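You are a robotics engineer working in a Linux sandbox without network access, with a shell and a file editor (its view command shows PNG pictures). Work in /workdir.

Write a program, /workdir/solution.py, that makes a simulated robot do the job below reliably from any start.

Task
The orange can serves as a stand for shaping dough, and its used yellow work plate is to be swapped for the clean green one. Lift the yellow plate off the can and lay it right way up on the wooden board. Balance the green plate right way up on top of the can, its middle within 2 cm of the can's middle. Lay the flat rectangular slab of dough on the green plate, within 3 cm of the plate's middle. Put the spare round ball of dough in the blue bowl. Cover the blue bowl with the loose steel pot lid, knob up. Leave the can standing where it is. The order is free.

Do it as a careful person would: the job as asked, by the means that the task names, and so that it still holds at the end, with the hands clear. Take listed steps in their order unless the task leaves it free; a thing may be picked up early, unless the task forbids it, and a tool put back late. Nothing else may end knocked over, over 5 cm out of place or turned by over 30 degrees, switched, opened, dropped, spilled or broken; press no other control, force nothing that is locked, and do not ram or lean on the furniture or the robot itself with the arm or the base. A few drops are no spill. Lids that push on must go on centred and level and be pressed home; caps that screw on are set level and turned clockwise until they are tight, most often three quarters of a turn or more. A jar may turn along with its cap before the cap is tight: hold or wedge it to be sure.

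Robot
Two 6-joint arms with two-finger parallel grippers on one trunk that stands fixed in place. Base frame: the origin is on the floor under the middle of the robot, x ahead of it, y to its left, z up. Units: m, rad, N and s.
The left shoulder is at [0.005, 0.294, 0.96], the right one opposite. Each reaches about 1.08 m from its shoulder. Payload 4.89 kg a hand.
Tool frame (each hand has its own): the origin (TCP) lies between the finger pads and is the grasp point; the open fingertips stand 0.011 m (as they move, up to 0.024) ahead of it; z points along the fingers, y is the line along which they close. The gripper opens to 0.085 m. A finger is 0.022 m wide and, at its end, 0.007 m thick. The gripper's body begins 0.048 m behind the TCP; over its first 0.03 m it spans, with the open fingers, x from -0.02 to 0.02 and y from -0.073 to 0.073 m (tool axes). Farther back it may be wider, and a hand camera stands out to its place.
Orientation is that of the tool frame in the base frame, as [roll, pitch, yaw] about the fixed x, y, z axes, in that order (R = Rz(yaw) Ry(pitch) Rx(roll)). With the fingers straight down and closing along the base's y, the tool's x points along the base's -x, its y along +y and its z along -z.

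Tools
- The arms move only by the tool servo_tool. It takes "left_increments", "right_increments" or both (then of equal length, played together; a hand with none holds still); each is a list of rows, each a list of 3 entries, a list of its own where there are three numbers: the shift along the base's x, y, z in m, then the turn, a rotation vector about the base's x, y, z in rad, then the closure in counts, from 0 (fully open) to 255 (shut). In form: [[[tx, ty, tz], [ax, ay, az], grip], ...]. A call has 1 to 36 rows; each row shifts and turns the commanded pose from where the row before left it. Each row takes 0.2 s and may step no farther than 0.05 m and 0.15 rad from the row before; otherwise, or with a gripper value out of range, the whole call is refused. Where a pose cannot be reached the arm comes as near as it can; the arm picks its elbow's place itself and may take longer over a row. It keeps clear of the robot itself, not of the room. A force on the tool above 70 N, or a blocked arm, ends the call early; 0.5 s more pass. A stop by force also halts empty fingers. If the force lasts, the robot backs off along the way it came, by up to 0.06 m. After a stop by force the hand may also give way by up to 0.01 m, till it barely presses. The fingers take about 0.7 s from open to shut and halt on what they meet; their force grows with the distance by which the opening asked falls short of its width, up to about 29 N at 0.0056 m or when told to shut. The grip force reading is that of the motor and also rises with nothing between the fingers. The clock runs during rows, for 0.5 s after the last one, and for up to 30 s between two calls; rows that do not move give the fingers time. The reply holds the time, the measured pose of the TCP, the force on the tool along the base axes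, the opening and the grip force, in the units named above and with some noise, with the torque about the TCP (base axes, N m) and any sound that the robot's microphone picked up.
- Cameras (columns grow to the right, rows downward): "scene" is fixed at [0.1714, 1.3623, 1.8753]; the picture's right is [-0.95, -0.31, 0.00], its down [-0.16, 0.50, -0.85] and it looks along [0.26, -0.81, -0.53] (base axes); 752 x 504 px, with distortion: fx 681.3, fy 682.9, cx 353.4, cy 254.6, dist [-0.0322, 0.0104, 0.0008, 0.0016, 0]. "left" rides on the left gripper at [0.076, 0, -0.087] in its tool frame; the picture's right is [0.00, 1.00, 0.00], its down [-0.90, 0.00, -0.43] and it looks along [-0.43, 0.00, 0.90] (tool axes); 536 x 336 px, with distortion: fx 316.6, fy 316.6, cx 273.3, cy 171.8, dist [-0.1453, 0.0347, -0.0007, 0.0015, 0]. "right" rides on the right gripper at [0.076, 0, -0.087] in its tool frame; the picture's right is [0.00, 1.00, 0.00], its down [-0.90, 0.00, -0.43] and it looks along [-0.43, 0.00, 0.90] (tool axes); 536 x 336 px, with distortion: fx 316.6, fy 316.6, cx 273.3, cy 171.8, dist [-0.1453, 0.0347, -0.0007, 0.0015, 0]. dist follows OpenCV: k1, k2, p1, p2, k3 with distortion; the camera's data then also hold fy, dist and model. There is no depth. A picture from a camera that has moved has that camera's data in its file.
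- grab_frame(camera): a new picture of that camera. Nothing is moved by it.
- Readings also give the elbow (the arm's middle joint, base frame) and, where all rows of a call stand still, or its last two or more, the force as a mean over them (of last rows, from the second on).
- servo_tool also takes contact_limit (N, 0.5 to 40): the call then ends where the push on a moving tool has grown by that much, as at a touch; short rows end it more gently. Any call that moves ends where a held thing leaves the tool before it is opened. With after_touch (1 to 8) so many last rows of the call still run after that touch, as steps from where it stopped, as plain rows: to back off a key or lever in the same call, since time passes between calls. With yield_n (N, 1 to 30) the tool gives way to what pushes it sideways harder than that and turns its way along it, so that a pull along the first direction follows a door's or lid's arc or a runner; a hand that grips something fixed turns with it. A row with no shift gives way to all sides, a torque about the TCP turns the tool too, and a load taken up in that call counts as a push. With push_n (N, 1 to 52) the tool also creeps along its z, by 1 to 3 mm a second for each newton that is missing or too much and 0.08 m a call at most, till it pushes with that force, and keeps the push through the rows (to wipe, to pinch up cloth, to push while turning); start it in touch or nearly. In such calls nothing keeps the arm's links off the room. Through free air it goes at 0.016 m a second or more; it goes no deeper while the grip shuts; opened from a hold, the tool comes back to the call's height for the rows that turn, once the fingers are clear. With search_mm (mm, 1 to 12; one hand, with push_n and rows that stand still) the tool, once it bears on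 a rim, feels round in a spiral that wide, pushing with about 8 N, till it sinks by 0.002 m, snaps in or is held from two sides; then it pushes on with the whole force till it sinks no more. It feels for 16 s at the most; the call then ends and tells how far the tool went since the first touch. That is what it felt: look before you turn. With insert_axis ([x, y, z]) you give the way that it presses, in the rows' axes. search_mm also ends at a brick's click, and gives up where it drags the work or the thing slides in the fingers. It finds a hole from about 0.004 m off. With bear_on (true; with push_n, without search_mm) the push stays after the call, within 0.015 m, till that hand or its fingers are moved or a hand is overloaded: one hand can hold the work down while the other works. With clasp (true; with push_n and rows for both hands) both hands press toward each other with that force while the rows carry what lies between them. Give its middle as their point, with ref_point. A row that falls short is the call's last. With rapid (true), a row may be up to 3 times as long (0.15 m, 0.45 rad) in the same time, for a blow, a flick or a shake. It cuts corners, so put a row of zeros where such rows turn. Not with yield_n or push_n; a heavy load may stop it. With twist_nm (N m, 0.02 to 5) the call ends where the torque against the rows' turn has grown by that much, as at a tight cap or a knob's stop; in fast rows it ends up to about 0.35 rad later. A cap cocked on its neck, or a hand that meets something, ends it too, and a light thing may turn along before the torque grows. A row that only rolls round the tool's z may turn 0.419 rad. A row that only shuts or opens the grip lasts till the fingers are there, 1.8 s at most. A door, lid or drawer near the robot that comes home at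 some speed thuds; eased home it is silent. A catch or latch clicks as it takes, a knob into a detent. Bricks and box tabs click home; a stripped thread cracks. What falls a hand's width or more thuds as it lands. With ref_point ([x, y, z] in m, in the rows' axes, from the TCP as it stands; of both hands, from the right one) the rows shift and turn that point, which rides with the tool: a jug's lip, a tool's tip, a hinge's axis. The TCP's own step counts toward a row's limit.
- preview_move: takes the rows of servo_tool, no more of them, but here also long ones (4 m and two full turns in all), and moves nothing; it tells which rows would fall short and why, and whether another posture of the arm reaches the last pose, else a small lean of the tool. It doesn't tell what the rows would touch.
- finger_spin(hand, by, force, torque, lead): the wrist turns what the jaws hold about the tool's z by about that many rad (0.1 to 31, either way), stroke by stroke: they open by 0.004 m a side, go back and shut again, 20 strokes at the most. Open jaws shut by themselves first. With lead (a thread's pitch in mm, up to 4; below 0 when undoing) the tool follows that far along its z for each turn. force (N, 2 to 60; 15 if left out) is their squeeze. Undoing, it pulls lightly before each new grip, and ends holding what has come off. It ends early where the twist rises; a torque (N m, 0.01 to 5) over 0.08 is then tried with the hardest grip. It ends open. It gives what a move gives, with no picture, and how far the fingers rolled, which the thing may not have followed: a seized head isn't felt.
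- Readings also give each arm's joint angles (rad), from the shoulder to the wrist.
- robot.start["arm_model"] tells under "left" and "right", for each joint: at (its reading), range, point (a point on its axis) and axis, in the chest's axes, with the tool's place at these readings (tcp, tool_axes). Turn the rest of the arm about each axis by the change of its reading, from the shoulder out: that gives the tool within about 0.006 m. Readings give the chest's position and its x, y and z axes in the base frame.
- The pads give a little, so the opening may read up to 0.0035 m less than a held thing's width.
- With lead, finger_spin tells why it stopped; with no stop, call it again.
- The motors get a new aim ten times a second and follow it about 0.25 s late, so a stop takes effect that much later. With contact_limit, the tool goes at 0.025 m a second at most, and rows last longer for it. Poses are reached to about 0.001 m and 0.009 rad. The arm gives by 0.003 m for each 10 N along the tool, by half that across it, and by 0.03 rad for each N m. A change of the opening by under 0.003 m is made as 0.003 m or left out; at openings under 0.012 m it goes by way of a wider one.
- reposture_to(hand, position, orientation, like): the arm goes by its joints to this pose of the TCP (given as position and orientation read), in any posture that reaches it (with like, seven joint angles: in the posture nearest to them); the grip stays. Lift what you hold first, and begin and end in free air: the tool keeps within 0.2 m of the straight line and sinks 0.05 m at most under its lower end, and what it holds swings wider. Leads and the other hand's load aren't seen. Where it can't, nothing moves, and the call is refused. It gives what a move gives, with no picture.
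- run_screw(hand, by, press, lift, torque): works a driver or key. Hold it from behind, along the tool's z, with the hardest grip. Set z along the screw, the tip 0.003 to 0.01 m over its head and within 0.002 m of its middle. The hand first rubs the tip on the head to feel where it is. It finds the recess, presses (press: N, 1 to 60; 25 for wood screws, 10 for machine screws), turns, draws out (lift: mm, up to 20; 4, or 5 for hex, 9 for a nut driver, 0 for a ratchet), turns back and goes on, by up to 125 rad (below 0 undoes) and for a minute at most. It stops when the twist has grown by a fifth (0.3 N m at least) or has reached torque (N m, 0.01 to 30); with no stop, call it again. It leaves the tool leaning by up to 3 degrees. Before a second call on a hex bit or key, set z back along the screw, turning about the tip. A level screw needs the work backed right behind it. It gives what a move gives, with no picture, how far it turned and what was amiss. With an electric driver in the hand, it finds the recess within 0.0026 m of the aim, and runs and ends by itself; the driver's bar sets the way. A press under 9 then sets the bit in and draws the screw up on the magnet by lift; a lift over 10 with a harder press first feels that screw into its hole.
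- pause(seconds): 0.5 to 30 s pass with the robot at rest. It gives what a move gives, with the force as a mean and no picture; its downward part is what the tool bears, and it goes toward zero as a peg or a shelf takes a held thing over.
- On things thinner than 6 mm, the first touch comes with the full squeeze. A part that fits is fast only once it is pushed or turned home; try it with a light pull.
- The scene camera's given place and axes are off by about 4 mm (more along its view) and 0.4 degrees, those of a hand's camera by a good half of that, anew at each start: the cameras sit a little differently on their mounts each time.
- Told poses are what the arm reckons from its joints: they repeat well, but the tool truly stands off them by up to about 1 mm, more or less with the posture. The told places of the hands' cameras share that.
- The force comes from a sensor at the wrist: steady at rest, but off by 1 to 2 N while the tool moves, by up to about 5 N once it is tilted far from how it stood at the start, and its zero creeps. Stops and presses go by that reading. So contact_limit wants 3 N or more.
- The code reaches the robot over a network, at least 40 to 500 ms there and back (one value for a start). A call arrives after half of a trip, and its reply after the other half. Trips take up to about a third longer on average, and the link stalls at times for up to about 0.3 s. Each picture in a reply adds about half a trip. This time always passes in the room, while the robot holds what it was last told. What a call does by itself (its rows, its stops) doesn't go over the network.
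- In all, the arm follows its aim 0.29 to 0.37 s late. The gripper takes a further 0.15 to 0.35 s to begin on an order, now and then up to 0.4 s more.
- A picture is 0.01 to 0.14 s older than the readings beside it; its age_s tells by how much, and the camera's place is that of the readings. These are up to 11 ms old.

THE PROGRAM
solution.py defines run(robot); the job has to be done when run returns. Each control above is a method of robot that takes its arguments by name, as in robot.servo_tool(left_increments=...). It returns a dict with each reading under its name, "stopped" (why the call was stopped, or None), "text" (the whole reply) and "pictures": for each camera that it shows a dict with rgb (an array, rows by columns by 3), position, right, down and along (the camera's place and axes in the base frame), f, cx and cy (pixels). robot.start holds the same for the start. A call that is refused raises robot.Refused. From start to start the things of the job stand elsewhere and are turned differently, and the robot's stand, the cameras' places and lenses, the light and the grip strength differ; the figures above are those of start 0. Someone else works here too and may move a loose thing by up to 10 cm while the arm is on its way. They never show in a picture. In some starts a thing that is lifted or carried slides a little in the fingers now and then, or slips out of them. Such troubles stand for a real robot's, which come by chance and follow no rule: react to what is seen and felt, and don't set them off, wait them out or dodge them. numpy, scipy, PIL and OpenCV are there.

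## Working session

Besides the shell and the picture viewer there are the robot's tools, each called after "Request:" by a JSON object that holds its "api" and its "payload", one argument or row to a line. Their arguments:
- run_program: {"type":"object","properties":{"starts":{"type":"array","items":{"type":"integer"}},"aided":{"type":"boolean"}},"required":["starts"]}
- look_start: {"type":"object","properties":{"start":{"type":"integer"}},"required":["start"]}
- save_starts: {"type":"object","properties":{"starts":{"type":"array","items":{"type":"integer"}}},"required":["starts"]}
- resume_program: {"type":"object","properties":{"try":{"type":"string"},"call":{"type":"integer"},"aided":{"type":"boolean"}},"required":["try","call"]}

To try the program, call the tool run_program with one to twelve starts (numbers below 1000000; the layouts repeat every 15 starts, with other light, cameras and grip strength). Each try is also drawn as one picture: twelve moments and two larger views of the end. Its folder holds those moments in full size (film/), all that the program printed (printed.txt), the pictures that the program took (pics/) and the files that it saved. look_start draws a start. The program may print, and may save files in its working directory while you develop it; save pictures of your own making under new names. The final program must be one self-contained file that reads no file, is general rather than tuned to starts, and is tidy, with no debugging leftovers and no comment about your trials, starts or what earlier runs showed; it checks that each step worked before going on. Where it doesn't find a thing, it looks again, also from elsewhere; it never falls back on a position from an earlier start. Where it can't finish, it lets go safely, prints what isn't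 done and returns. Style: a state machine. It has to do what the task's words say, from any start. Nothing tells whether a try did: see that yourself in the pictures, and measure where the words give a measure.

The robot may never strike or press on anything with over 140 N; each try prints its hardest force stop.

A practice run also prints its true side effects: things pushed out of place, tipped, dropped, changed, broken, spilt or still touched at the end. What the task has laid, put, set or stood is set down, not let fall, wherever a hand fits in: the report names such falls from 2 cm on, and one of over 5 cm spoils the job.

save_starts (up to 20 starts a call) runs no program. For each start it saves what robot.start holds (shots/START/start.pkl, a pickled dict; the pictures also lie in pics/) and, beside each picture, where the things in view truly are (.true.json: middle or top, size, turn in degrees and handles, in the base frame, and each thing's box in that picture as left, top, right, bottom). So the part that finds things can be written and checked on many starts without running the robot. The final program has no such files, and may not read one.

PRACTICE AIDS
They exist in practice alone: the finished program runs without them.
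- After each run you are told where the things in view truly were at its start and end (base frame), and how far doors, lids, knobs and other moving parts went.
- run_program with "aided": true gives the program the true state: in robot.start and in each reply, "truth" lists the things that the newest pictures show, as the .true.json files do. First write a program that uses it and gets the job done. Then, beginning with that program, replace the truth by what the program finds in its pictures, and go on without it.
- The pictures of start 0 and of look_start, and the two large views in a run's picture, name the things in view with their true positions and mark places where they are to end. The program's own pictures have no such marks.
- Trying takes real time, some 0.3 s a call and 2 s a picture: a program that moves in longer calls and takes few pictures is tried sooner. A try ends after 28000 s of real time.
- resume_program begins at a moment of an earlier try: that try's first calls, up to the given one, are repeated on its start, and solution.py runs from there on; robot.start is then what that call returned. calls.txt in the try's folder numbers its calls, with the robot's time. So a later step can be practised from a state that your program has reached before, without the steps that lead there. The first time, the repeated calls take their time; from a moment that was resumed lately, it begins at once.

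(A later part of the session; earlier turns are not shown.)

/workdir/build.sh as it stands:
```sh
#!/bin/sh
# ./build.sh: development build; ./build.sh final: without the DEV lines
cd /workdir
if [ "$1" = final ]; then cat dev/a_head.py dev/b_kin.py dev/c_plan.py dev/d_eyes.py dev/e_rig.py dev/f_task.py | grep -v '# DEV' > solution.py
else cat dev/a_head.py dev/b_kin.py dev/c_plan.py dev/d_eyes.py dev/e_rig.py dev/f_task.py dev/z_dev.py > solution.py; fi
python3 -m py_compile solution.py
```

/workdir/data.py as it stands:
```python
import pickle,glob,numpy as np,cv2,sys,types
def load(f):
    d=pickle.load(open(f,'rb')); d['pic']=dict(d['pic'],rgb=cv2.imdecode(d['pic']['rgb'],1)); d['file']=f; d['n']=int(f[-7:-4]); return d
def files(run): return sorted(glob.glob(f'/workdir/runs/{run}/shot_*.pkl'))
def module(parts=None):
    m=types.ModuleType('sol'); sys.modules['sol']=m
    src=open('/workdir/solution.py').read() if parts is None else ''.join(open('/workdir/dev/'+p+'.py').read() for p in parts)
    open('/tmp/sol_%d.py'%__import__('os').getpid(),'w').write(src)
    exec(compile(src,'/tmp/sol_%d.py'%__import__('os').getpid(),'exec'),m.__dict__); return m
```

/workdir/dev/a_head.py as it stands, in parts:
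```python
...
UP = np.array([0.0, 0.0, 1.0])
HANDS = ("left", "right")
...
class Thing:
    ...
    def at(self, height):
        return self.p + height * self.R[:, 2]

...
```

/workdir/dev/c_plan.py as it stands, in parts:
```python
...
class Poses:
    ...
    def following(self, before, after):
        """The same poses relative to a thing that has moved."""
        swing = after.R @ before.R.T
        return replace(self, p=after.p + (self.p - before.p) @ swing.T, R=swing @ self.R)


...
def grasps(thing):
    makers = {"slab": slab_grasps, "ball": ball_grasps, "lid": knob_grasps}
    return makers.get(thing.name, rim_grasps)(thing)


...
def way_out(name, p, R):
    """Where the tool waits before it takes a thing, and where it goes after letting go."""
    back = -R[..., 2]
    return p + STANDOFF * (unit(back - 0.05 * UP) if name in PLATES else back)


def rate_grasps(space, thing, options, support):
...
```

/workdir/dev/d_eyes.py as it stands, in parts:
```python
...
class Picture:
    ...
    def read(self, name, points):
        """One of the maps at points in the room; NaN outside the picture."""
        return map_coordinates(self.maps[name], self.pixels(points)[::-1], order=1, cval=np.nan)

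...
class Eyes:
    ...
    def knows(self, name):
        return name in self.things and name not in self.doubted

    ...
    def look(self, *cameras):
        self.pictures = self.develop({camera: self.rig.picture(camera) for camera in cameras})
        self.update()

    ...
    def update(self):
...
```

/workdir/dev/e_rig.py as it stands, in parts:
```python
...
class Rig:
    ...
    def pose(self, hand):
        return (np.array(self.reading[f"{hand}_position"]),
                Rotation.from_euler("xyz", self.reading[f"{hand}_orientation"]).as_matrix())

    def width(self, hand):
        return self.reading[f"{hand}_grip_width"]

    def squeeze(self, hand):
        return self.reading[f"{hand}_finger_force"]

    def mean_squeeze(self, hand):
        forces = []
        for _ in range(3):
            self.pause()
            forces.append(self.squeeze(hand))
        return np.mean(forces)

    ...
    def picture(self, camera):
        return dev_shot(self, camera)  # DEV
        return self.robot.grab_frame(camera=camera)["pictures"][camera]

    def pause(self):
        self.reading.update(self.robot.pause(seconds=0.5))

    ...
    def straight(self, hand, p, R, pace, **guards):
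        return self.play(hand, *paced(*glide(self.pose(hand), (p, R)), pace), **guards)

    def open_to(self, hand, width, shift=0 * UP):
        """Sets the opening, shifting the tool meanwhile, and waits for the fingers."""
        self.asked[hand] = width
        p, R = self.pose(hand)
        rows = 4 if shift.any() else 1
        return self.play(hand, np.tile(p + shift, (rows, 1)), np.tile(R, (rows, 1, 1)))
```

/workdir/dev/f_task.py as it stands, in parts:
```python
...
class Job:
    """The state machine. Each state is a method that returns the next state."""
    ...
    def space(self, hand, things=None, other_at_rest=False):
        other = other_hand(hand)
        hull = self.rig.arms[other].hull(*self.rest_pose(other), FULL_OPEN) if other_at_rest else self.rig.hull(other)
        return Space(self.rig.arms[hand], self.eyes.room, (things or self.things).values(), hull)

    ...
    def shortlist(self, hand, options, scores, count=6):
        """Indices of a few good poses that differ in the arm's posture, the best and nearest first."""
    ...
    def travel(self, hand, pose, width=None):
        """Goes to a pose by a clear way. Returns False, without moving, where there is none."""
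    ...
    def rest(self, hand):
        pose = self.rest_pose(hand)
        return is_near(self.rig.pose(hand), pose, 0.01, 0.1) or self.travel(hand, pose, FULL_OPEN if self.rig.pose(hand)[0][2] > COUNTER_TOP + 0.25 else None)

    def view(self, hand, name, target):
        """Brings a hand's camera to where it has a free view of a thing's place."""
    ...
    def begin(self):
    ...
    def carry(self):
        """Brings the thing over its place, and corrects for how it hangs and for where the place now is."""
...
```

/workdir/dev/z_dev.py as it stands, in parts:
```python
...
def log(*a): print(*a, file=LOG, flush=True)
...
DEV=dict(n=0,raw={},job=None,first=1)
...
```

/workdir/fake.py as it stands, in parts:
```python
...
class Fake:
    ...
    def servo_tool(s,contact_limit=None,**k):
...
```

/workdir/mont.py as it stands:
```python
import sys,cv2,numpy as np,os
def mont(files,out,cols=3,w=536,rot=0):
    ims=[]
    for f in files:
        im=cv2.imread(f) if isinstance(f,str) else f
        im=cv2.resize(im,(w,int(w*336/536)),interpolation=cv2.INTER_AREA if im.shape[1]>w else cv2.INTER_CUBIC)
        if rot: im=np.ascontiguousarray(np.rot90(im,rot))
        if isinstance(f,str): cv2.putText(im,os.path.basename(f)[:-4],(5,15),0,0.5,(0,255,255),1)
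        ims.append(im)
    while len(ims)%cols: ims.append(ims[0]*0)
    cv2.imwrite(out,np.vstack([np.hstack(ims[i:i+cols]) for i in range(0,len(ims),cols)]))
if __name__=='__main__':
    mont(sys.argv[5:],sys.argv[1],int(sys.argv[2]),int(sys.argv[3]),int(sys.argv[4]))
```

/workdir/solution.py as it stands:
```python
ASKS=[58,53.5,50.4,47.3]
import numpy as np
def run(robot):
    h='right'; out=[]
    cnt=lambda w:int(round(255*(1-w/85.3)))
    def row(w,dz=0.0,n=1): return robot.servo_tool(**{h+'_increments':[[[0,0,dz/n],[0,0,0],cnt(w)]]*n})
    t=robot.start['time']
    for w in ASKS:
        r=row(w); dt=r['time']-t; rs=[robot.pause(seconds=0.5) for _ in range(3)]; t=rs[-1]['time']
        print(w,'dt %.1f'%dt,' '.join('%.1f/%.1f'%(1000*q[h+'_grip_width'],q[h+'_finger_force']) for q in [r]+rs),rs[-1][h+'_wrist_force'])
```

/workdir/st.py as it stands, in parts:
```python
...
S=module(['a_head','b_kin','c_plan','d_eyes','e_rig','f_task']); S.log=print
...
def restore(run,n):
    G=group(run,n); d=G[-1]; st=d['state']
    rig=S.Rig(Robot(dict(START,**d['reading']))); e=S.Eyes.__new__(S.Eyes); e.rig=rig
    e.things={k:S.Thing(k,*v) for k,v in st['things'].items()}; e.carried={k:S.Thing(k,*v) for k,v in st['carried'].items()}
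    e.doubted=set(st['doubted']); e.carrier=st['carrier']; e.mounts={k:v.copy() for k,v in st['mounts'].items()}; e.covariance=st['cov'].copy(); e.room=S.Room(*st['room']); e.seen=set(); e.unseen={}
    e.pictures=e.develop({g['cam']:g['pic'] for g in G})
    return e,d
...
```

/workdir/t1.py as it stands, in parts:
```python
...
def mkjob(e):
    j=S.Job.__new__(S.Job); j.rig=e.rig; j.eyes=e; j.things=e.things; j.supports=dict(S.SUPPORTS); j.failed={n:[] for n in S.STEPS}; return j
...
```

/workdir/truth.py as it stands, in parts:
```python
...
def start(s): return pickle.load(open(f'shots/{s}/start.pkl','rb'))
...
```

Request:
{"api": "resume_program", "payload": {
  "try": "021_start7",
  "call": 109
}}

```text
start 7: the program ran to its end; ended at 220 s after 16 calls; force stops 0; side effects: dough ball broken; dough ball is still touched; picture: runs/026_start7/film.png
truly, at the start (base frame, m): fruit plate middle [0.73, -0.02, 1.026], turned -90.0 degrees; wooden board middle [0.71, 0.2, 0.908], turned 0.0 degrees; bread plate middle [0.7, -0.25, 0.964], turned -90.0 degrees; peach can middle [0.73, -0.02, 0.957], turned -90.0 degrees; dough slab middle [0.839, -0.173, 0.909], turned -92.0 degrees; dough ball middle [0.907, -0.127, 0.917], turned -91.0 degrees; soup bowl middle [0.7, -0.25, 0.931], turned -90.0 degrees; pot lid middle [0.895, 0.04, 0.922], turned -90.0 degrees; oven function knob middle [0.541, -0.577, 1.18], turned to 0.0 degrees (shut 0.0, open 120.0); strainer middle [0.75, -0.423, 1.291], turned -90.0 degrees; silicone pot grip middle [0.5, -0.542, 1.051], turned -90.0 degrees; silicone pot grip middle [0.5, -0.625, 1.051], turned -90.0 degrees; microwave door middle [0.478, -0.686, 1.391], turned to 0.0 degrees (shut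 0.0, open 100.0)
truly, at the end (base frame, m): fruit plate middle [0.71, 0.199, 0.927], turned -54.0 degrees; wooden board middle [0.71, 0.2, 0.908], turned 0.0 degrees; bread plate middle [0.731, -0.02, 1.026], turned -87.0 degrees; peach can middle [0.73, -0.02, 0.957], turned -90.0 degrees; dough slab middle [0.731, -0.022, 1.033], turned -83.0 degrees; dough ball middle [0.907, -0.128, 0.917], turned -92.0 degrees; soup bowl middle [0.7, -0.25, 0.931], turned -90.0 degrees; pot lid middle [0.895, 0.04, 0.922], turned -90.0 degrees; spoon crock middle [1.045, -0.2, 0.975], turned -90.0 degrees; salt jar middle [1.06, -0.035, 0.975], turned -90.0 degrees; salt jar lid middle [1.06, -0.035, 1.066], turned -90.0 degrees; wooden spatula middle [1.044, -0.136, 1.073], turned -154.0 degrees; utensil unit top drawer middle [0.794, -0.215, 0.719], slid to 0.0 (shut 0.0, open 0.43); spatula middle [0.983, 0.186, 1.039], turned -126.0 degrees; serving spoon middle [1.036, 0.18, 1.023], turned -147.0 degrees; utensil caddy middle [1.026, 0.217, 0.97], turned -90.0 degrees
truly, parts that move: oven function knob turns from 0 (shut) to 120 (open) degrees: 0 at the start, 0 to 0 on the way, 0 at the end; microwave door turns from 0 (shut) to 100 (open) degrees: 0 at the start, 0 to 0 on the way, 0 at the end; utensil unit top drawer slides from 0 (shut) to 430 (open) mm: 0 at the start, 0 to 0 on the way, 0 at the end
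58 dt 1.5 57.6/0.0 57.6/0.1 57.6/0.1 57.6/0.2 [-0.3, 0.6, 0.4]
53.5 dt 1.3 51.6/19.5 54.0/1.4 54.0/0.7 54.0/0.4 [-0.1, 0.3, -0.1]
50.4 dt 1.9 51.2/0.4 51.2/0.9 51.2/1.2 51.2/1.5 [-0.6, 0.1, -0.5]
47.3 dt 2.3 52.0/1.5 47.3/2.0 47.5/2.5 47.5/2.3 [-0.4, 0.6, 1.2]
```

```bash
cd /workdir && for r in 017 018 019 020; do echo "-- $r"; grep -n "^TESTS\|^ASKS\|^MODE" runs/${r}_start7/solution.py | cut -c1-200; tail -n 16 runs/${r}_start7/printed.txt | cut -c1-230; done; cat > tmp1.py <<'EOF'
from st import *
import glob
for run in sorted(glob.glob('runs/021_start*')):
    L=open(run+'/log.txt').read().split('\n'); o=run[5:]
    for i,l in enumerate(L):
        if l.startswith("STATE grasp") and L[i+3].startswith('    squeeze'):
            hand=l.split("'")[3]; n=int(L[i+2].split()[1]); d=load(f'{run}/shot_{n:03d}.pkl'); a=L[i+3].split()
            w=float(next(q for q in L[i::-1] if q.startswith('  plan')).split()[6]); c=round(255*(1-w/.0853))
            o+='  %s c%d(%.1f) free %.1f: %.1f>%.1f/%s'%(hand[0],c,85.3*(1-c/255),1e3*d['reading'][hand+'_grip_width'],1e3*float(a[1]),1e3*float(a[2]),a[3])
    print(o)
EOF
python3 tmp1.py
```

```text
-- 017
taken
56.0: 55.9/0.1 55.9/0.2 t149.0 | 52.5: 52.0/0.3 52.0/0.3 t152.0 | 49.0: 47.3/1.2 47.3/0.7 t155.0 | 45.5: 44.9/1.7 44.9/1.6 t157.6 | 42.0: 42.4/3.1 42.4/3.4 t160.2 | 
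56.0: 56.4/0.0 56.4/0.1 t162.9 | 52.5: 52.4/0.0 52.4/0.1 t165.9 | 49.0: 49.6/1.0 49.6/1.1 t168.8 | 45.5: 48.8/8.6 44.9/2.3 t171.6 | 42.0: 45.6/0.0 41.5/1.1 t174.8 | 38.5: 39.1/2.6 38.9/1.2 t178.1 | 
56.0: 55.9/0.1 55.9/0.1 t180.9 | 52.5: 52.8/0.0 52.8/0.1 t183.8 | 49.0: 48.8/0.0 48.8/0.0 t186.4 | 45.5: 46.0/0.0 46.0/0.0 t189.3 | 42.0: 42.4/0.4 42.0/0.5 t192.4 | 
-- 018
['stopped', 'text', 'every row is in reach', 'pictures'] every row is in reach
['stopped', 'text', 'taken', 'pictures']
-- 019
70.0: 70.1/0.1 70.1/0.0 70.1/0.1 t 172.9
55.5: 55.2/0.0 55.2/0.1 55.2/0.0 t 176.9
52.5: 52.0/0.2 52.0/0.1 52.0/0.3 t 181.0
49.0: 47.3/1.4 47.3/1.0 47.3/1.1 t 185.1
45.5: 44.9/1.4 44.9/2.0 44.9/1.7 44.9/1.8 44.9/1.8 44.9/1.9 44.9/1.6 t 188.7
45.5: 44.9/2.0 44.9/2.2 44.9/2.1 44.9/2.2 44.9/1.5 44.9/1.6 44.9/1.8 t 197.0
42.0: 42.4/3.4 42.4/3.8 42.4/3.3 42.4/3.6 42.4/3.3 42.4/3.9 42.4/4.0 t 205.8
42.0: 42.4/3.9 42.4/4.0 42.4/3.6 42.4/3.5 42.4/3.4 42.4/4.0 42.4/3.9 t 214.2
56.0: 56.4/0.1 56.4/0.0 56.4/0.1 t 223.1
45.5: 46.0/1.3 46.0/1.4 46.0/1.6 t 227.0
56.0: 55.6/0.2 55.6/0.0 55.6/0.1 t 230.9
45.5: 43.7/3.1 43.7/2.9 43.7/3.1 t 234.8
70.0: 69.6/0.0 69.6/0.0 69.6/0.1 t 238.9
45.5: 44.9/1.5 44.9/1.7 44.9/2.0 t 243.0
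70.0: 69.6/0.0 69.6/0.2 69.6/0.1 t 246.8
45.5: 44.4/1.6 44.4/2.3 44.4/2.3 t 250.7
-- 020

ask 0.0465: 46.4/1.6 (47.3/2.0)46.8/1.0 46.0/0.9 46.4/1.2 46.8/0.8 46.0/1.2 45.6/1.1 46.0/1.0 46.4/1.0 46.8/0.8 46.8/0.9 46.4/1.0 45.6/1.5 45.6/1.0 
ask 0.0455: 45.1/2.0 45.6/1.0 46.0/1.2 44.9/1.6 45.6/0.4 44.9/1.8 44.9/1.0 44.9/1.3 44.9/1.0 44.9/0.8 45.1/1.7 45.6/0.9 46.0/1.0 46.0/0.9 
ask 0.0445: 43.7/2.2 44.9/0.7 43.9/1.5 43.7/1.9 43.7/1.7 43.9/1.7 44.4/0.9 44.9/0.9 43.7/1.5 43.7/1.7 43.9/1.5 (43.7/2.9)43.2/1.8 44.9/1.3 43.7/2.5 
ask 0.0435: 43.9/1.4 43.9/2.1 42.0/3.1 42.0/2.7 42.0/3.1 43.7/2.1 42.4/2.6 43.9/1.9 43.7/1.5 42.8/2.3 42.4/2.7 43.9/1.5 42.0/3.0 43.9/1.8 
ask 0.0425: 41.3/3.7 43.2/1.9 42.8/1.9 41.3/3.3 43.2/2.5 42.4/1.5 (43.7/1.6)43.2/0.6 42.8/1.2 41.5/2.0 42.0/1.4 42.8/1.6 41.3/1.6 42.8/1.8 43.2/1.0 
021_start10  l c46(69.9) free 69.7: 44.5>43.2/4.1  l c40(71.9) free 72.0: 47.3>48.8/4.2
021_start105  l c73(60.9) free 60.4: 44.5>45.6/1.8  l c40(71.9) free 72.5: 47.3>48.4/2.1
021_start107  r c46(69.9) free 70.4: 44.5>45.6/3.1  r c40(71.9) free 72.0: 47.3>48.0/2.3  r c40(71.9) free 72.4: 47.3>49.2/4.7
021_start12  l c46(69.9) free 70.3: 44.5>45.1/2.3  l c40(71.9) free 72.1: 47.3>48.6/4.5
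021_start13  l c1(85.0) free 85.1: 71.2>69.6/3.6  l c40(71.9) free 72.2: 47.3>48.5/4.1
021_start14  r c46(69.9) free 70.1: 44.5>45.6/1.8  l c40(71.9) free 71.5: 47.3>48.8/3.7
021_start4  r c46(69.9) free 69.5: 44.5>45.4/0.8  r c46(69.9) free 69.8: 44.5>44.6/1.2  l c40(71.9) free 71.6: 47.3>47.2/2.8
021_start7  r c46(69.9) free 70.1: 44.5>44.9/2.1  r c40(71.9) free 71.6: 47.3>47.3/2.8
021_start8  r c46(69.9) free 70.0: 44.5>44.8/2.3  r c40(71.9) free 71.5: 47.3>48.9/4.2  l c40(71.9) free 71.3: 47.3>47.6/1.2
021_start9  r c46(69.9) free 70.3: 44.5>44.9/2.5  l c40(71.9) free 71.5: 47.3>48.5/4.6
```

```bash
cd /workdir && awk '/STATE grasp \(.slab/{f=1} f{print; n++} n>22{exit}' runs/021_start13/log.txt | cut -c1-190; for s in 10 4 107; do echo == $s; grep -E "squeeze|hold (slab|ball)|SETBACK" runs/021_start$s/log.txt | sed -E 's/.*hold (slab|ball) \[([^]]*)\].* w (.*)/\1 \3/' | tr '\n' ';' | cut -c1-900; echo; done
```

```text
STATE grasp ('slab', 'left') 209.7
  at grasp err [-0.0002 -0.0005  0.0001] None
  look 70 lr 0.1s yel:2+ gre:1+ can:1+ bow:0+ boa:3+ lid:1. bal:2. sla:0+
    squeeze 0.0712 0.0696 3.6
STATE lift ('slab', 'left') 219.8
  lift [0.002 0.005 0.   ] [0.0029 0.0092]
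  look 72 lr 0.1s yel:2+ gre:1+ can:1+ bow:0+ boa:3+ lid:1. bal:2. sla:2+h(0)
  hold slab [ 0.0042 -0.0007  0.0196] tilt 1.1 seen True w 0.0692 ff 3.0
STATE choose ('slab', 'left') 221.6
STATE carry ('slab', 'left') 221.6
  travel left [0.684 0.03  1.069] legs [(32, 0.0079), (57, 0.0261), (3, 0.0269)]
SETBACK in carry: stopped in row 9 (left hand): the held thing left the tool; the commanded pose is now the measured one
STATE recover ('slab', 'left') 224.8
  look 75 lrs 0.2s yel:2+ gre:1+ can:1+ bow:0+ boa:3+ lid:1+ bal:1+ sla:129?h(0)
  hold slab [ 0.0042 -0.0007  0.0196] seen False w 0.0725 ff 0.1
STATE survey ('slab', 'left') 230.6
    rrt 12
  travel left [0.348 0.336 1.287] legs [(171, 0.0335), (51, 0.0723)]
  look 78 lrs 0.2s yel:2+ gre:1+ can:1+ bow:0+ boa:3+ lid:1+ bal:1+ sla:4+
STATE choose ('slab', 'left') 237.4
STATE make_room ('slab', 'left') 237.4
STATE choose ('slab', 'left') 237.4
STATE reach ('ball', 'left') 237.4
== 10
    squeeze 0.0445 0.0432 4.1;slab 0.0428 ff 3.6;slab 0.0428 ff 4.2;slab 0.0428 ff 3.5;slab 0.0428 ff 3.7;slab 0.0428 ff 3.7;    squeeze 0.0473 0.0488 4.2;ball 0.0488 ff 3.2;ball 0.0488 ff 3.6;ball 0.0488 ff 3.2;ball 0.0488 ff 3.5;ball 0.0488 ff 2.8;

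== 4
    squeeze 0.0445 0.0454 0.8;    squeeze 0.042 0.0403 4.7;SETBACK in lift: stopped in row 4 (right hand): the held thing left the tool; the commanded pose is now the measured one;slab 0.041 ff 0.2;slab 0.041 ff 0.0;slab 0.0407 ff 0.0;SETBACK in carry: the slab has slipped out;slab 0.041 ff 0.1;    squeeze 0.0445 0.0446 1.2;    squeeze 0.0426 0.0418 3.3;slab 0.041 ff 2.6;slab 0.041 ff 3.0;slab 0.041 ff 2.6;slab 0.041 ff 3.0;slab 0.041 ff 2.3;    squeeze 0.0473 0.0472 2.8;ball 0.0472 ff 2.4;ball 0.0472 ff 2.1;ball 0.0472 ff 2.2;ball 0.0472 ff 1.9;ball 0.0472 ff 2.1;SETBACK in carry: stopped in row 9 (right hand): the held thing left the tool; the commanded pose is now the measured one;

== 107
    squeeze 0.0445 0.0456 3.1;slab 0.0452 ff 2.1;slab 0.0452 ff 2.6;slab 0.0452 ff 2.6;slab 0.0452 ff 2.2;slab 0.0452 ff 3.2;slab 0.0452 ff 2.2;slab 0.0452 ff 1.9;    squeeze 0.0473 0.048 2.3;    squeeze 0.0456 0.0468 3.1;SETBACK in lift: stopped in row 5 (right hand): the held thing left the tool; the commanded pose is now the measured one;ball 0.0456 ff 0.2;ball 0.0452 ff 0.1;SETBACK in carry: the ball has slipped out;ball 0.0452 ff 0.1;    squeeze 0.0473 0.0492 4.7;ball 0.0492 ff 3.3;ball 0.0492 ff 4.0;ball 0.0488 ff 3.2;ball 0.0488 ff 3.1;ball 0.0488 ff 3.3;
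```

```bash
cd /workdir && awk '$2>212 && $2<227' runs/021_start13/calls.txt | tr '\n' ';'; cat > dev/ex7.py <<'EOF'
import sys,os
sys.path.insert(0,'/workdir')
def run(robot):
    here=os.getcwd(); os.chdir('/workdir')
    from st import S,restore,np
    from t1 import mkjob
    os.chdir(here); S.log=lambda *a:None
    e,d=restore('021_start13',72); e.update(); job=mkjob(e); rig=job.rig; rig.robot=robot; h='left'; rig.asked[h]=0.0712
    tell=lambda: '%.1f/%.1f'%(1000*rig.width(h),rig.squeeze(h))
    play=rig.play
    def slow(hand,P,R,**k):
        for i in range(0,min(len(P),21),CH):
            s=play(hand,P[i:i+CH],R[i:i+CH],**k); print(i,rig.pose(h)[0].round(3),tell(),rig.reading[h+'_wrist_force'],s)
        raise SystemExit
    rig.play=slow
    try: job.carry()
    except SystemExit: pass
EOF
cat t1.py | head -20; (echo CH=3; cat dev/ex7.py) > solution.py
```

```text
118 214.1 s servo_tool;119 214.3 s grab_frame;120 214.6 s grab_frame;121 216.3 s servo_tool;122 217.5 s pause;123 218.6 s pause;124 219.8 s pause;125 221.6 s servo_tool;126 221.8 s grab_frame;127 222.0 s grab_frame;128 224.8 s servo_tool;129 226.0 s pause;130 226.2 s grab_frame;131 226.4 s grab_frame;132 226.7 s grab_frame;from st import *
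def mkjob(e):
    j=S.Job.__new__(S.Job); j.rig=e.rig; j.eyes=e; j.things=e.things; j.supports=dict(S.SUPPORTS); j.failed={n:[] for n in S.STEPS}; return j
if __name__=='__main__':
    e,d=restore('015_start1',26); e.update(); j=mkjob(e); T=e.things
    on=S.Thing('green',S.seat(T['can'],'green'),np.eye(3)); away=S.Thing('green',np.array([0.5,0.5,0.9]),np.eye(3))
    for tag,g in (('bowl',T['green']),('can',on),('away',away)):
        th=dict(T,green=g)
        for h in S.HANDS:
            o=S.grasps(T['slab']); sp=j.space(h,th,True); sc=S.rate_grasps(sp,T['slab'],o,'counter'); i=np.argmax(sc)
            gap=np.array([sp.clearance(o.p[o.width==w],o.R[o.width==w],w,touch=('slab','counter')).max() for w in np.unique(o.width)])
            print(tag,h,round(sc[i],4),o.R[i][:,2].round(2),o.width[i],gap.round(4))
```

Request:
{"api": "resume_program", "payload": {
  "try": "021_start13",
  "call": 127
}}

```text
start 13: the program ran to its end; ended at 227 s after 4 calls; force stops 0; side effects: dough slab was let fall 5 cm into its place; picture: runs/027_start13/film.png
truly, at the start (base frame, m): fruit plate middle [0.68, 0.03, 1.026], turned -90.0 degrees; wooden board middle [0.597, 0.214, 0.908], turned -1.0 degrees; bread plate middle [0.65, -0.2, 0.964], turned -90.0 degrees; peach can middle [0.68, 0.03, 0.957], turned -90.0 degrees; dough slab middle [0.694, -0.335, 0.909], turned 20.0 degrees; dough ball middle [0.857, -0.077, 0.917], turned -91.0 degrees; soup bowl middle [0.65, -0.2, 0.931], turned -90.0 degrees; pot lid middle [0.845, 0.09, 0.922], turned -90.0 degrees; silicone pot grip middle [0.45, -0.493, 1.051], turned -90.0 degrees; strainer middle [0.7, -0.373, 1.291], turned -90.0 degrees; silicone pot grip middle [0.45, -0.576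, 1.051], turned -90.0 degrees
truly, at the end (base frame, m): fruit plate middle [0.612, 0.228, 0.927], turned -62.0 degrees; wooden board middle [0.597, 0.214, 0.908], turned -1.0 degrees; bread plate middle [0.68, 0.03, 1.026], turned -89.0 degrees; peach can middle [0.68, 0.03, 0.957], turned -90.0 degrees; dough slab middle [0.692, -0.314, 0.909], turned 20.0 degrees; dough ball middle [0.857, -0.077, 0.917], turned -91.0 degrees; soup bowl middle [0.65, -0.2, 0.931], turned -89.0 degrees; pot lid middle [0.845, 0.09, 0.922], turned -90.0 degrees; strainer middle [0.7, -0.373, 1.291], turned -90.0 degrees; wooden spoon middle [0.947, -0.148, 1.05], turned -162.0 degrees; tea strainer middle [0.87, -0.385, 1.279], turned -90.0 degrees; silicone pot grip middle [0.45, -0.493, 1.051], turned -90.0 degrees; oven function knob middle [0.491, -0.528, 1.18], turned to 0.0 degrees (shut 0.0, open 120.0); spoon crock middle [0.995, -0.15, 0.975], turned -90.0 degrees; wooden spoon middle [1.001, -0.223, 1.089], turned -147.0 degrees; utensil unit top drawer middle [0.744, -0.165, 0.719], slid to 0.0 (shut 0.0, open 0.43)
truly, parts that move: utensil unit top drawer slides from 0 (shut) to 430 (open) mm: 0 at the start, 0 to 0 on the way, 0 at the end; front right gas knob turns from 0 (shut) to 180 (open) degrees: 0 at the start, 0 to 0 on the way, 0 at the end; oven door turns from 0 (shut) to 88 (open) degrees: -0 at the start, -0 to -0 on the way, -0 at the end; oven function knob turns from 0 (shut) to 120 (open) degrees: 0 at the start, 0 to 0 on the way, 0 at the end
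0 [ 0.692 -0.319  0.958] 71.8/9.1 [-1.2, 0.1, -0.9] None
3 [ 0.69  -0.31   0.979] 72.5/0.1 [-1.6, 0.1, -0.1] stopped in row 3 (left hand): the held thing left the tool; the commanded pose is now the measured one
6 [ 0.682 -0.281  1.049] 72.2/0.1 [-2.2, -0.6, 0.6] None
9 [ 0.681 -0.278  1.057] 72.2/0.1 [-1.4, -0.1, 0.7] None
```

```bash
cd /workdir && cat > solution.py <<'EOF'
def run(robot):
    h='left'; cnt=lambda w:int(round(255*(1-w/85.3)))
    tell=lambda q:'%.1f/%.1f%s'%(1000*q[h+'_grip_width'],q[h+'_finger_force'],'!' if q['stopped'] else '')
    row=lambda w,dz,n=3: robot.servo_tool(**{h+'_increments':[[[0,0,dz/n],[0,0,0],cnt(w)]]*n})
    print('pause',*[tell(robot.pause(seconds=1.0)) for _ in range(6)])
    for w in (69.2,70.0,68.3,70.6,71.2):
        print(w,*[tell(row(w,0.002*(-1)**k)) for k in range(6)])
EOF
```

```text
(no output)
```

Request:
{"api": "resume_program", "payload": {
  "try": "021_start13",
  "call": 127
}}

```text
start 13: the program ran to its end; ended at 274 s after 36 calls; force stops 0; side effects: dough slab is still touched; picture: runs/028_start13/film.png
truly, at the start (base frame, m): fruit plate middle [0.68, 0.03, 1.026], turned -90.0 degrees; wooden board middle [0.597, 0.214, 0.908], turned -1.0 degrees; bread plate middle [0.65, -0.2, 0.964], turned -90.0 degrees; peach can middle [0.68, 0.03, 0.957], turned -90.0 degrees; dough slab middle [0.694, -0.335, 0.909], turned 20.0 degrees; dough ball middle [0.857, -0.077, 0.917], turned -91.0 degrees; soup bowl middle [0.65, -0.2, 0.931], turned -90.0 degrees; pot lid middle [0.845, 0.09, 0.922], turned -90.0 degrees; silicone pot grip middle [0.45, -0.493, 1.051], turned -90.0 degrees; strainer middle [0.7, -0.373, 1.291], turned -90.0 degrees; silicone pot grip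 middle [0.45, -0.576, 1.051], turned -90.0 degrees
truly, at the end (base frame, m): fruit plate middle [0.612, 0.228, 0.927], turned -62.0 degrees; wooden board middle [0.597, 0.214, 0.908], turned -1.0 degrees; bread plate middle [0.68, 0.03, 1.026], turned -89.0 degrees; peach can middle [0.68, 0.03, 0.957], turned -90.0 degrees; dough slab middle [0.696, -0.332, 0.909], turned 19.0 degrees; dough ball middle [0.857, -0.077, 0.917], turned -91.0 degrees; soup bowl middle [0.65, -0.2, 0.931], turned -89.0 degrees; pot lid middle [0.845, 0.09, 0.922], turned -90.0 degrees; utensil unit top drawer middle [0.744, -0.165, 0.719], slid to 0.0 (shut 0.0, open 0.43); strainer middle [0.7, -0.373, 1.291], turned -90.0 degrees; silicone pot grip middle [0.45, -0.493, 1.051], turned -90.0 degrees; wooden spoon middle [0.947, -0.148, 1.05], turned -162.0 degrees; spoon crock middle [0.995, -0.15, 0.975], turned -90.0 degrees; oven function knob middle [0.491, -0.528, 1.18], turned to 0.0 degrees (shut 0.0, open 120.0); silicone pot grip middle [0.45, -0.576, 1.051], turned -90.0 degrees; tea strainer middle [0.87, -0.385, 1.279], turned -90.0 degrees
truly, parts that move: utensil unit top drawer slides from 0 (shut) to 430 (open) mm: 0 at the start, 0 to 0 on the way, 0 at the end; oven function knob turns from 0 (shut) to 120 (open) degrees: 0 at the start, 0 to 0 on the way, 0 at the end
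pause 69.2/3.0 69.2/3.2 69.2/2.6 69.2/3.0 69.2/3.6 69.2/3.1
69.2 69.2/2.8 69.2/2.9 69.2/2.4 69.2/2.8 69.2/2.9 69.2/2.5
70.0 69.2/3.3 69.2/3.1 69.2/2.9 69.2/2.8 69.2/2.7 69.2/3.1
68.3 69.2/2.8 69.2/2.6 69.2/2.8 69.2/2.6 69.2/2.3 69.2/2.7
70.6 69.2/2.9 69.2/2.4 69.2/2.9 69.2/3.1 69.2/3.1 69.2/2.9
71.2 72.2/0.1 72.2/0.0 72.2/0.0 72.5/0.0 72.2/0.1 72.2/0.1
```

```bash
cd /workdir && cat > dev/ex8.py <<'EOF'
def run(robot):
    cnt=lambda w:int(round(255*(1-w/85.3)))
    tell=lambda q:'%.1f/%.1f%s'%(1000*q[h+'_grip_width'],q[h+'_finger_force'],'!' if q['stopped'] else '')
    row=lambda w,dz,n=1: robot.servo_tool(**{h+'_increments':[[[0,0,dz/n],[0,0,0],cnt(w)]]*n})
    for dz,w0,w in TESTS:
        out=[]
        for k in range(10):
            t=row(w0,0)['time']; a=row(w,dz*(-1)**k); b=robot.pause(seconds=1.0)
            out.append('%s(%.1f)%s'%(tell(a),a['time']-t,tell(b)))
        print(dz,w0,w,*out)
EOF
(echo "h='right'; TESTS=[(0.0003,72,51),(0.0003,61,51),(0,72,51),(0,61,51)]"; cat dev/ex8.py) > solution.py
```

```text
(no output)
```

Request:
{"api": "resume_program", "payload": {
  "try": "021_start7",
  "call": 109
}}

```text
start 7: the program ran to its end; ended at 397 s after 120 calls; force stops 0; side effects: dough ball is still touched; picture: runs/029_start7/film.png
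truly, at the start (base frame, m): fruit plate middle [0.73, -0.02, 1.026], turned -90.0 degrees; wooden board middle [0.71, 0.2, 0.908], turned 0.0 degrees; bread plate middle [0.7, -0.25, 0.964], turned -90.0 degrees; peach can middle [0.73, -0.02, 0.957], turned -90.0 degrees; dough slab middle [0.839, -0.173, 0.909], turned -92.0 degrees; dough ball middle [0.907, -0.127, 0.917], turned -91.0 degrees; soup bowl middle [0.7, -0.25, 0.931], turned -90.0 degrees; pot lid middle [0.895, 0.04, 0.922], turned -90.0 degrees; oven function knob middle [0.541, -0.577, 1.18], turned to 0.0 degrees (shut 0.0, open 120.0); strainer middle [0.75, -0.423, 1.291], turned -90.0 degrees; silicone pot grip middle [0.5, -0.542, 1.051], turned -90.0 degrees; silicone pot grip middle [0.5, -0.625, 1.051], turned -90.0 degrees; microwave door middle [0.478, -0.686, 1.391], turned to 0.0 degrees (shut 0.0, open 100.0)
truly, at the end (base frame, m): fruit plate middle [0.71, 0.199, 0.927], turned -54.0 degrees; wooden board middle [0.71, 0.2, 0.908], turned 0.0 degrees; bread plate middle [0.731, -0.02, 1.026], turned -87.0 degrees; peach can middle [0.73, -0.02, 0.957], turned -90.0 degrees; dough slab middle [0.731, -0.022, 1.033], turned -83.0 degrees; dough ball middle [0.903, -0.129, 0.917], turned -107.0 degrees; soup bowl middle [0.7, -0.25, 0.931], turned -90.0 degrees; pot lid middle [0.895, 0.04, 0.922], turned -90.0 degrees; spoon crock middle [1.045, -0.2, 0.975], turned -90.0 degrees; salt jar middle [1.06, -0.035, 0.975], turned -90.0 degrees; salt jar lid middle [1.06, -0.035, 1.066], turned -90.0 degrees; wooden spatula middle [1.044, -0.136, 1.073], turned -154.0 degrees; utensil unit top drawer middle [0.794, -0.215, 0.719], slid to 0.0 (shut 0.0, open 0.43); spatula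 middle [0.983, 0.186, 1.039], turned -126.0 degrees; serving spoon middle [1.036, 0.18, 1.023], turned -147.0 degrees; utensil caddy middle [1.026, 0.217, 0.97], turned -90.0 degrees
truly, parts that move: oven function knob turns from 0 (shut) to 120 (open) degrees: 0 at the start, 0 to 0 on the way, 0 at the end; microwave door turns from 0 (shut) to 100 (open) degrees: 0 at the start, 0 to 0 on the way, 0 at the end; utensil unit top drawer slides from 0 (shut) to 430 (open) mm: 0 at the start, 0 to 0 on the way, 0 at the end
0.0003 72 51 51.6/1.6(1.6)51.6/1.4 51.6/2.4(1.4)51.2/2.0 49.6/3.4(1.6)49.6/2.5 51.2/2.7(1.5)51.2/1.7 49.9/2.7(1.8)49.9/2.4 51.6/2.6(1.7)51.6/1.3 49.6/3.5(1.7)49.2/2.6 49.9/2.3(2.0)49.9/2.4 51.2/1.9(1.7)51.2/1.0 50.8/0.4!(2.4)50.8/0.8
0.0003 61 51 48.0/17.2(1.5)51.2/0.7 50.4/1.3(1.7)50.4/1.2 50.8/0.9(1.7)50.8/1.4 51.2/1.3(1.5)50.8/0.4 50.4/1.6(1.6)49.9/0.7 50.4/1.1(1.6)50.4/0.5 49.9/1.0(1.7)49.9/0.7 50.4/1.0!(1.9)50.4/0.9 50.4/1.8(1.5)49.9/0.3 51.2/0.4(1.4)51.2/0.7
0 72 51 48.4/17.6(1.5)50.8/0.4 51.2/1.3(1.4)51.2/0.8 50.8/0.1!(2.4)50.8/0.3 51.2/0.6(1.4)51.2/1.0 51.2/0.0!(2.0)51.2/0.1 51.2/0.9!(2.5)50.8/0.5 50.8/0.6!(2.2)50.8/0.9 51.2/0.5(1.7)51.2/0.2 50.8/0.5!(2.2)50.8/0.5 51.2/0.9(1.7)51.2/0.6
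0 61 51 51.2/0.4!(2.0)50.8/0.3 50.8/0.6!(2.0)50.8/0.3 51.2/0.9(1.4)51.2/0.3 49.9/2.2(1.4)49.6/1.0 51.2/1.5(1.4)50.8/0.6 50.8/0.1!(2.2)50.8/0.3 50.8/0.3!(2.1)50.8/0.9 51.2/1.0(1.4)51.2/0.2 50.8/0.4!(2.0)50.8/0.1 50.8/0.8(1.5)50.8/0.6
```

```bash
cd /workdir && cat > dev/ex9.py <<'EOF'

def run(robot):
    rnd=np.random.default_rng(int(1e4*abs(robot.start['left_position'][0]))+int(robot.start['pictures']['scene']['rgb'].sum())%1000)
    job=Job(robot); rig=job.rig; T=job.things; job.begin()
    for name,asks in (('ball',(52.5,51,49.5)),('slab',(47.5,46.3,45))):
        for k,w in enumerate(asks):
          try:
            if not job.eyes.knows(name): break
            if k==0:
                h=max(HANDS,key=lambda h:rate_grasps(job.space(h,None,True),T[name],grasps(T[name]),'counter').max()+0.003*rnd.random())
                job.view(h,name,T[name].at(0.02)); job.eyes.look(*HANDS)
            tell=lambda: '%.1f/%.1f'%(1000*rig.width(h),rig.squeeze(h))
            th=T[name]; o=grasps(th); sc=rate_grasps(job.space(h),th,o,'counter')
            rel=np.degrees(np.arctan2(o.R[:,1,1],o.R[:,0,1]))
            if name=='ball': sc-=0.01*(np.abs((rel-rnd.uniform(0,180)+90)%180-90)>15)
            else: sc[o.width>0.08]=-np.inf
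            for i in job.shortlist(h,o,sc):
                g=o[i]
                if job.travel(h,(way_out(name,g.p,g.R),g.R),float(g.width)): break
            else:
                log('R',name,'none'); break
            job.eyes.look(*HANDS); g=g.following(th,T[name]); th=T[name]
            rig.straight(h,way_out(name,g.p,g.R),g.R,0.01); rig.straight(h,g.p,g.R,0.01); rig.picture(h); t0=dict(DEV['raw'][name]); n0=DEV['n']
            s=rig.open_to(h,w/1000); out=['%s n%d dir %3d lean %2d ask %.1f'%(name,n0,(rel[i]-t0['yaw']-91)%180,np.degrees(np.arccos(-g.R[2,2])),w),tell()+'!'*bool(s)]
            f=rig.mean_squeeze(h); out.append('> %.1f/%.1f |'%(1000*rig.width(h),f)); rig.asked[h]=rig.width(h)
            for dz,pace in ((0.018,0.005),(0.045,0.024),(0.02,0.024),(0.045,0.024),(0.02,0.024),(0.045,0.024),(0.02,0.024)):
                s=rig.straight(h,g.p+dz*UP,g.R,pace); out.append('%.1f'%rig.squeeze(h)+'!'*bool(s))
            rig.picture(h); t=DEV['raw'][name]; out.append('w %.1f sank %.0f tilt %s'%(1000*rig.width(h),1000*(t0['centre'][2]+0.02-t['centre'][2]),t['tilt']))
            log('R',' '.join(out))
            rig.straight(h,g.p+0.002*UP,g.R,0.006,contact_limit=3); rig.open_to(h,float(g.width)); rig.straight(h,way_out(name,g.p,g.R),g.R,0.02); job.eyes.look(*HANDS)
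          except Setback as e: log('R setback',e); break
        job.rest(h)
EOF
./build.sh && cat dev/ex9.py >> solution.py && python3 -m py_compile solution.py && echo ok
```

```text
ok
```

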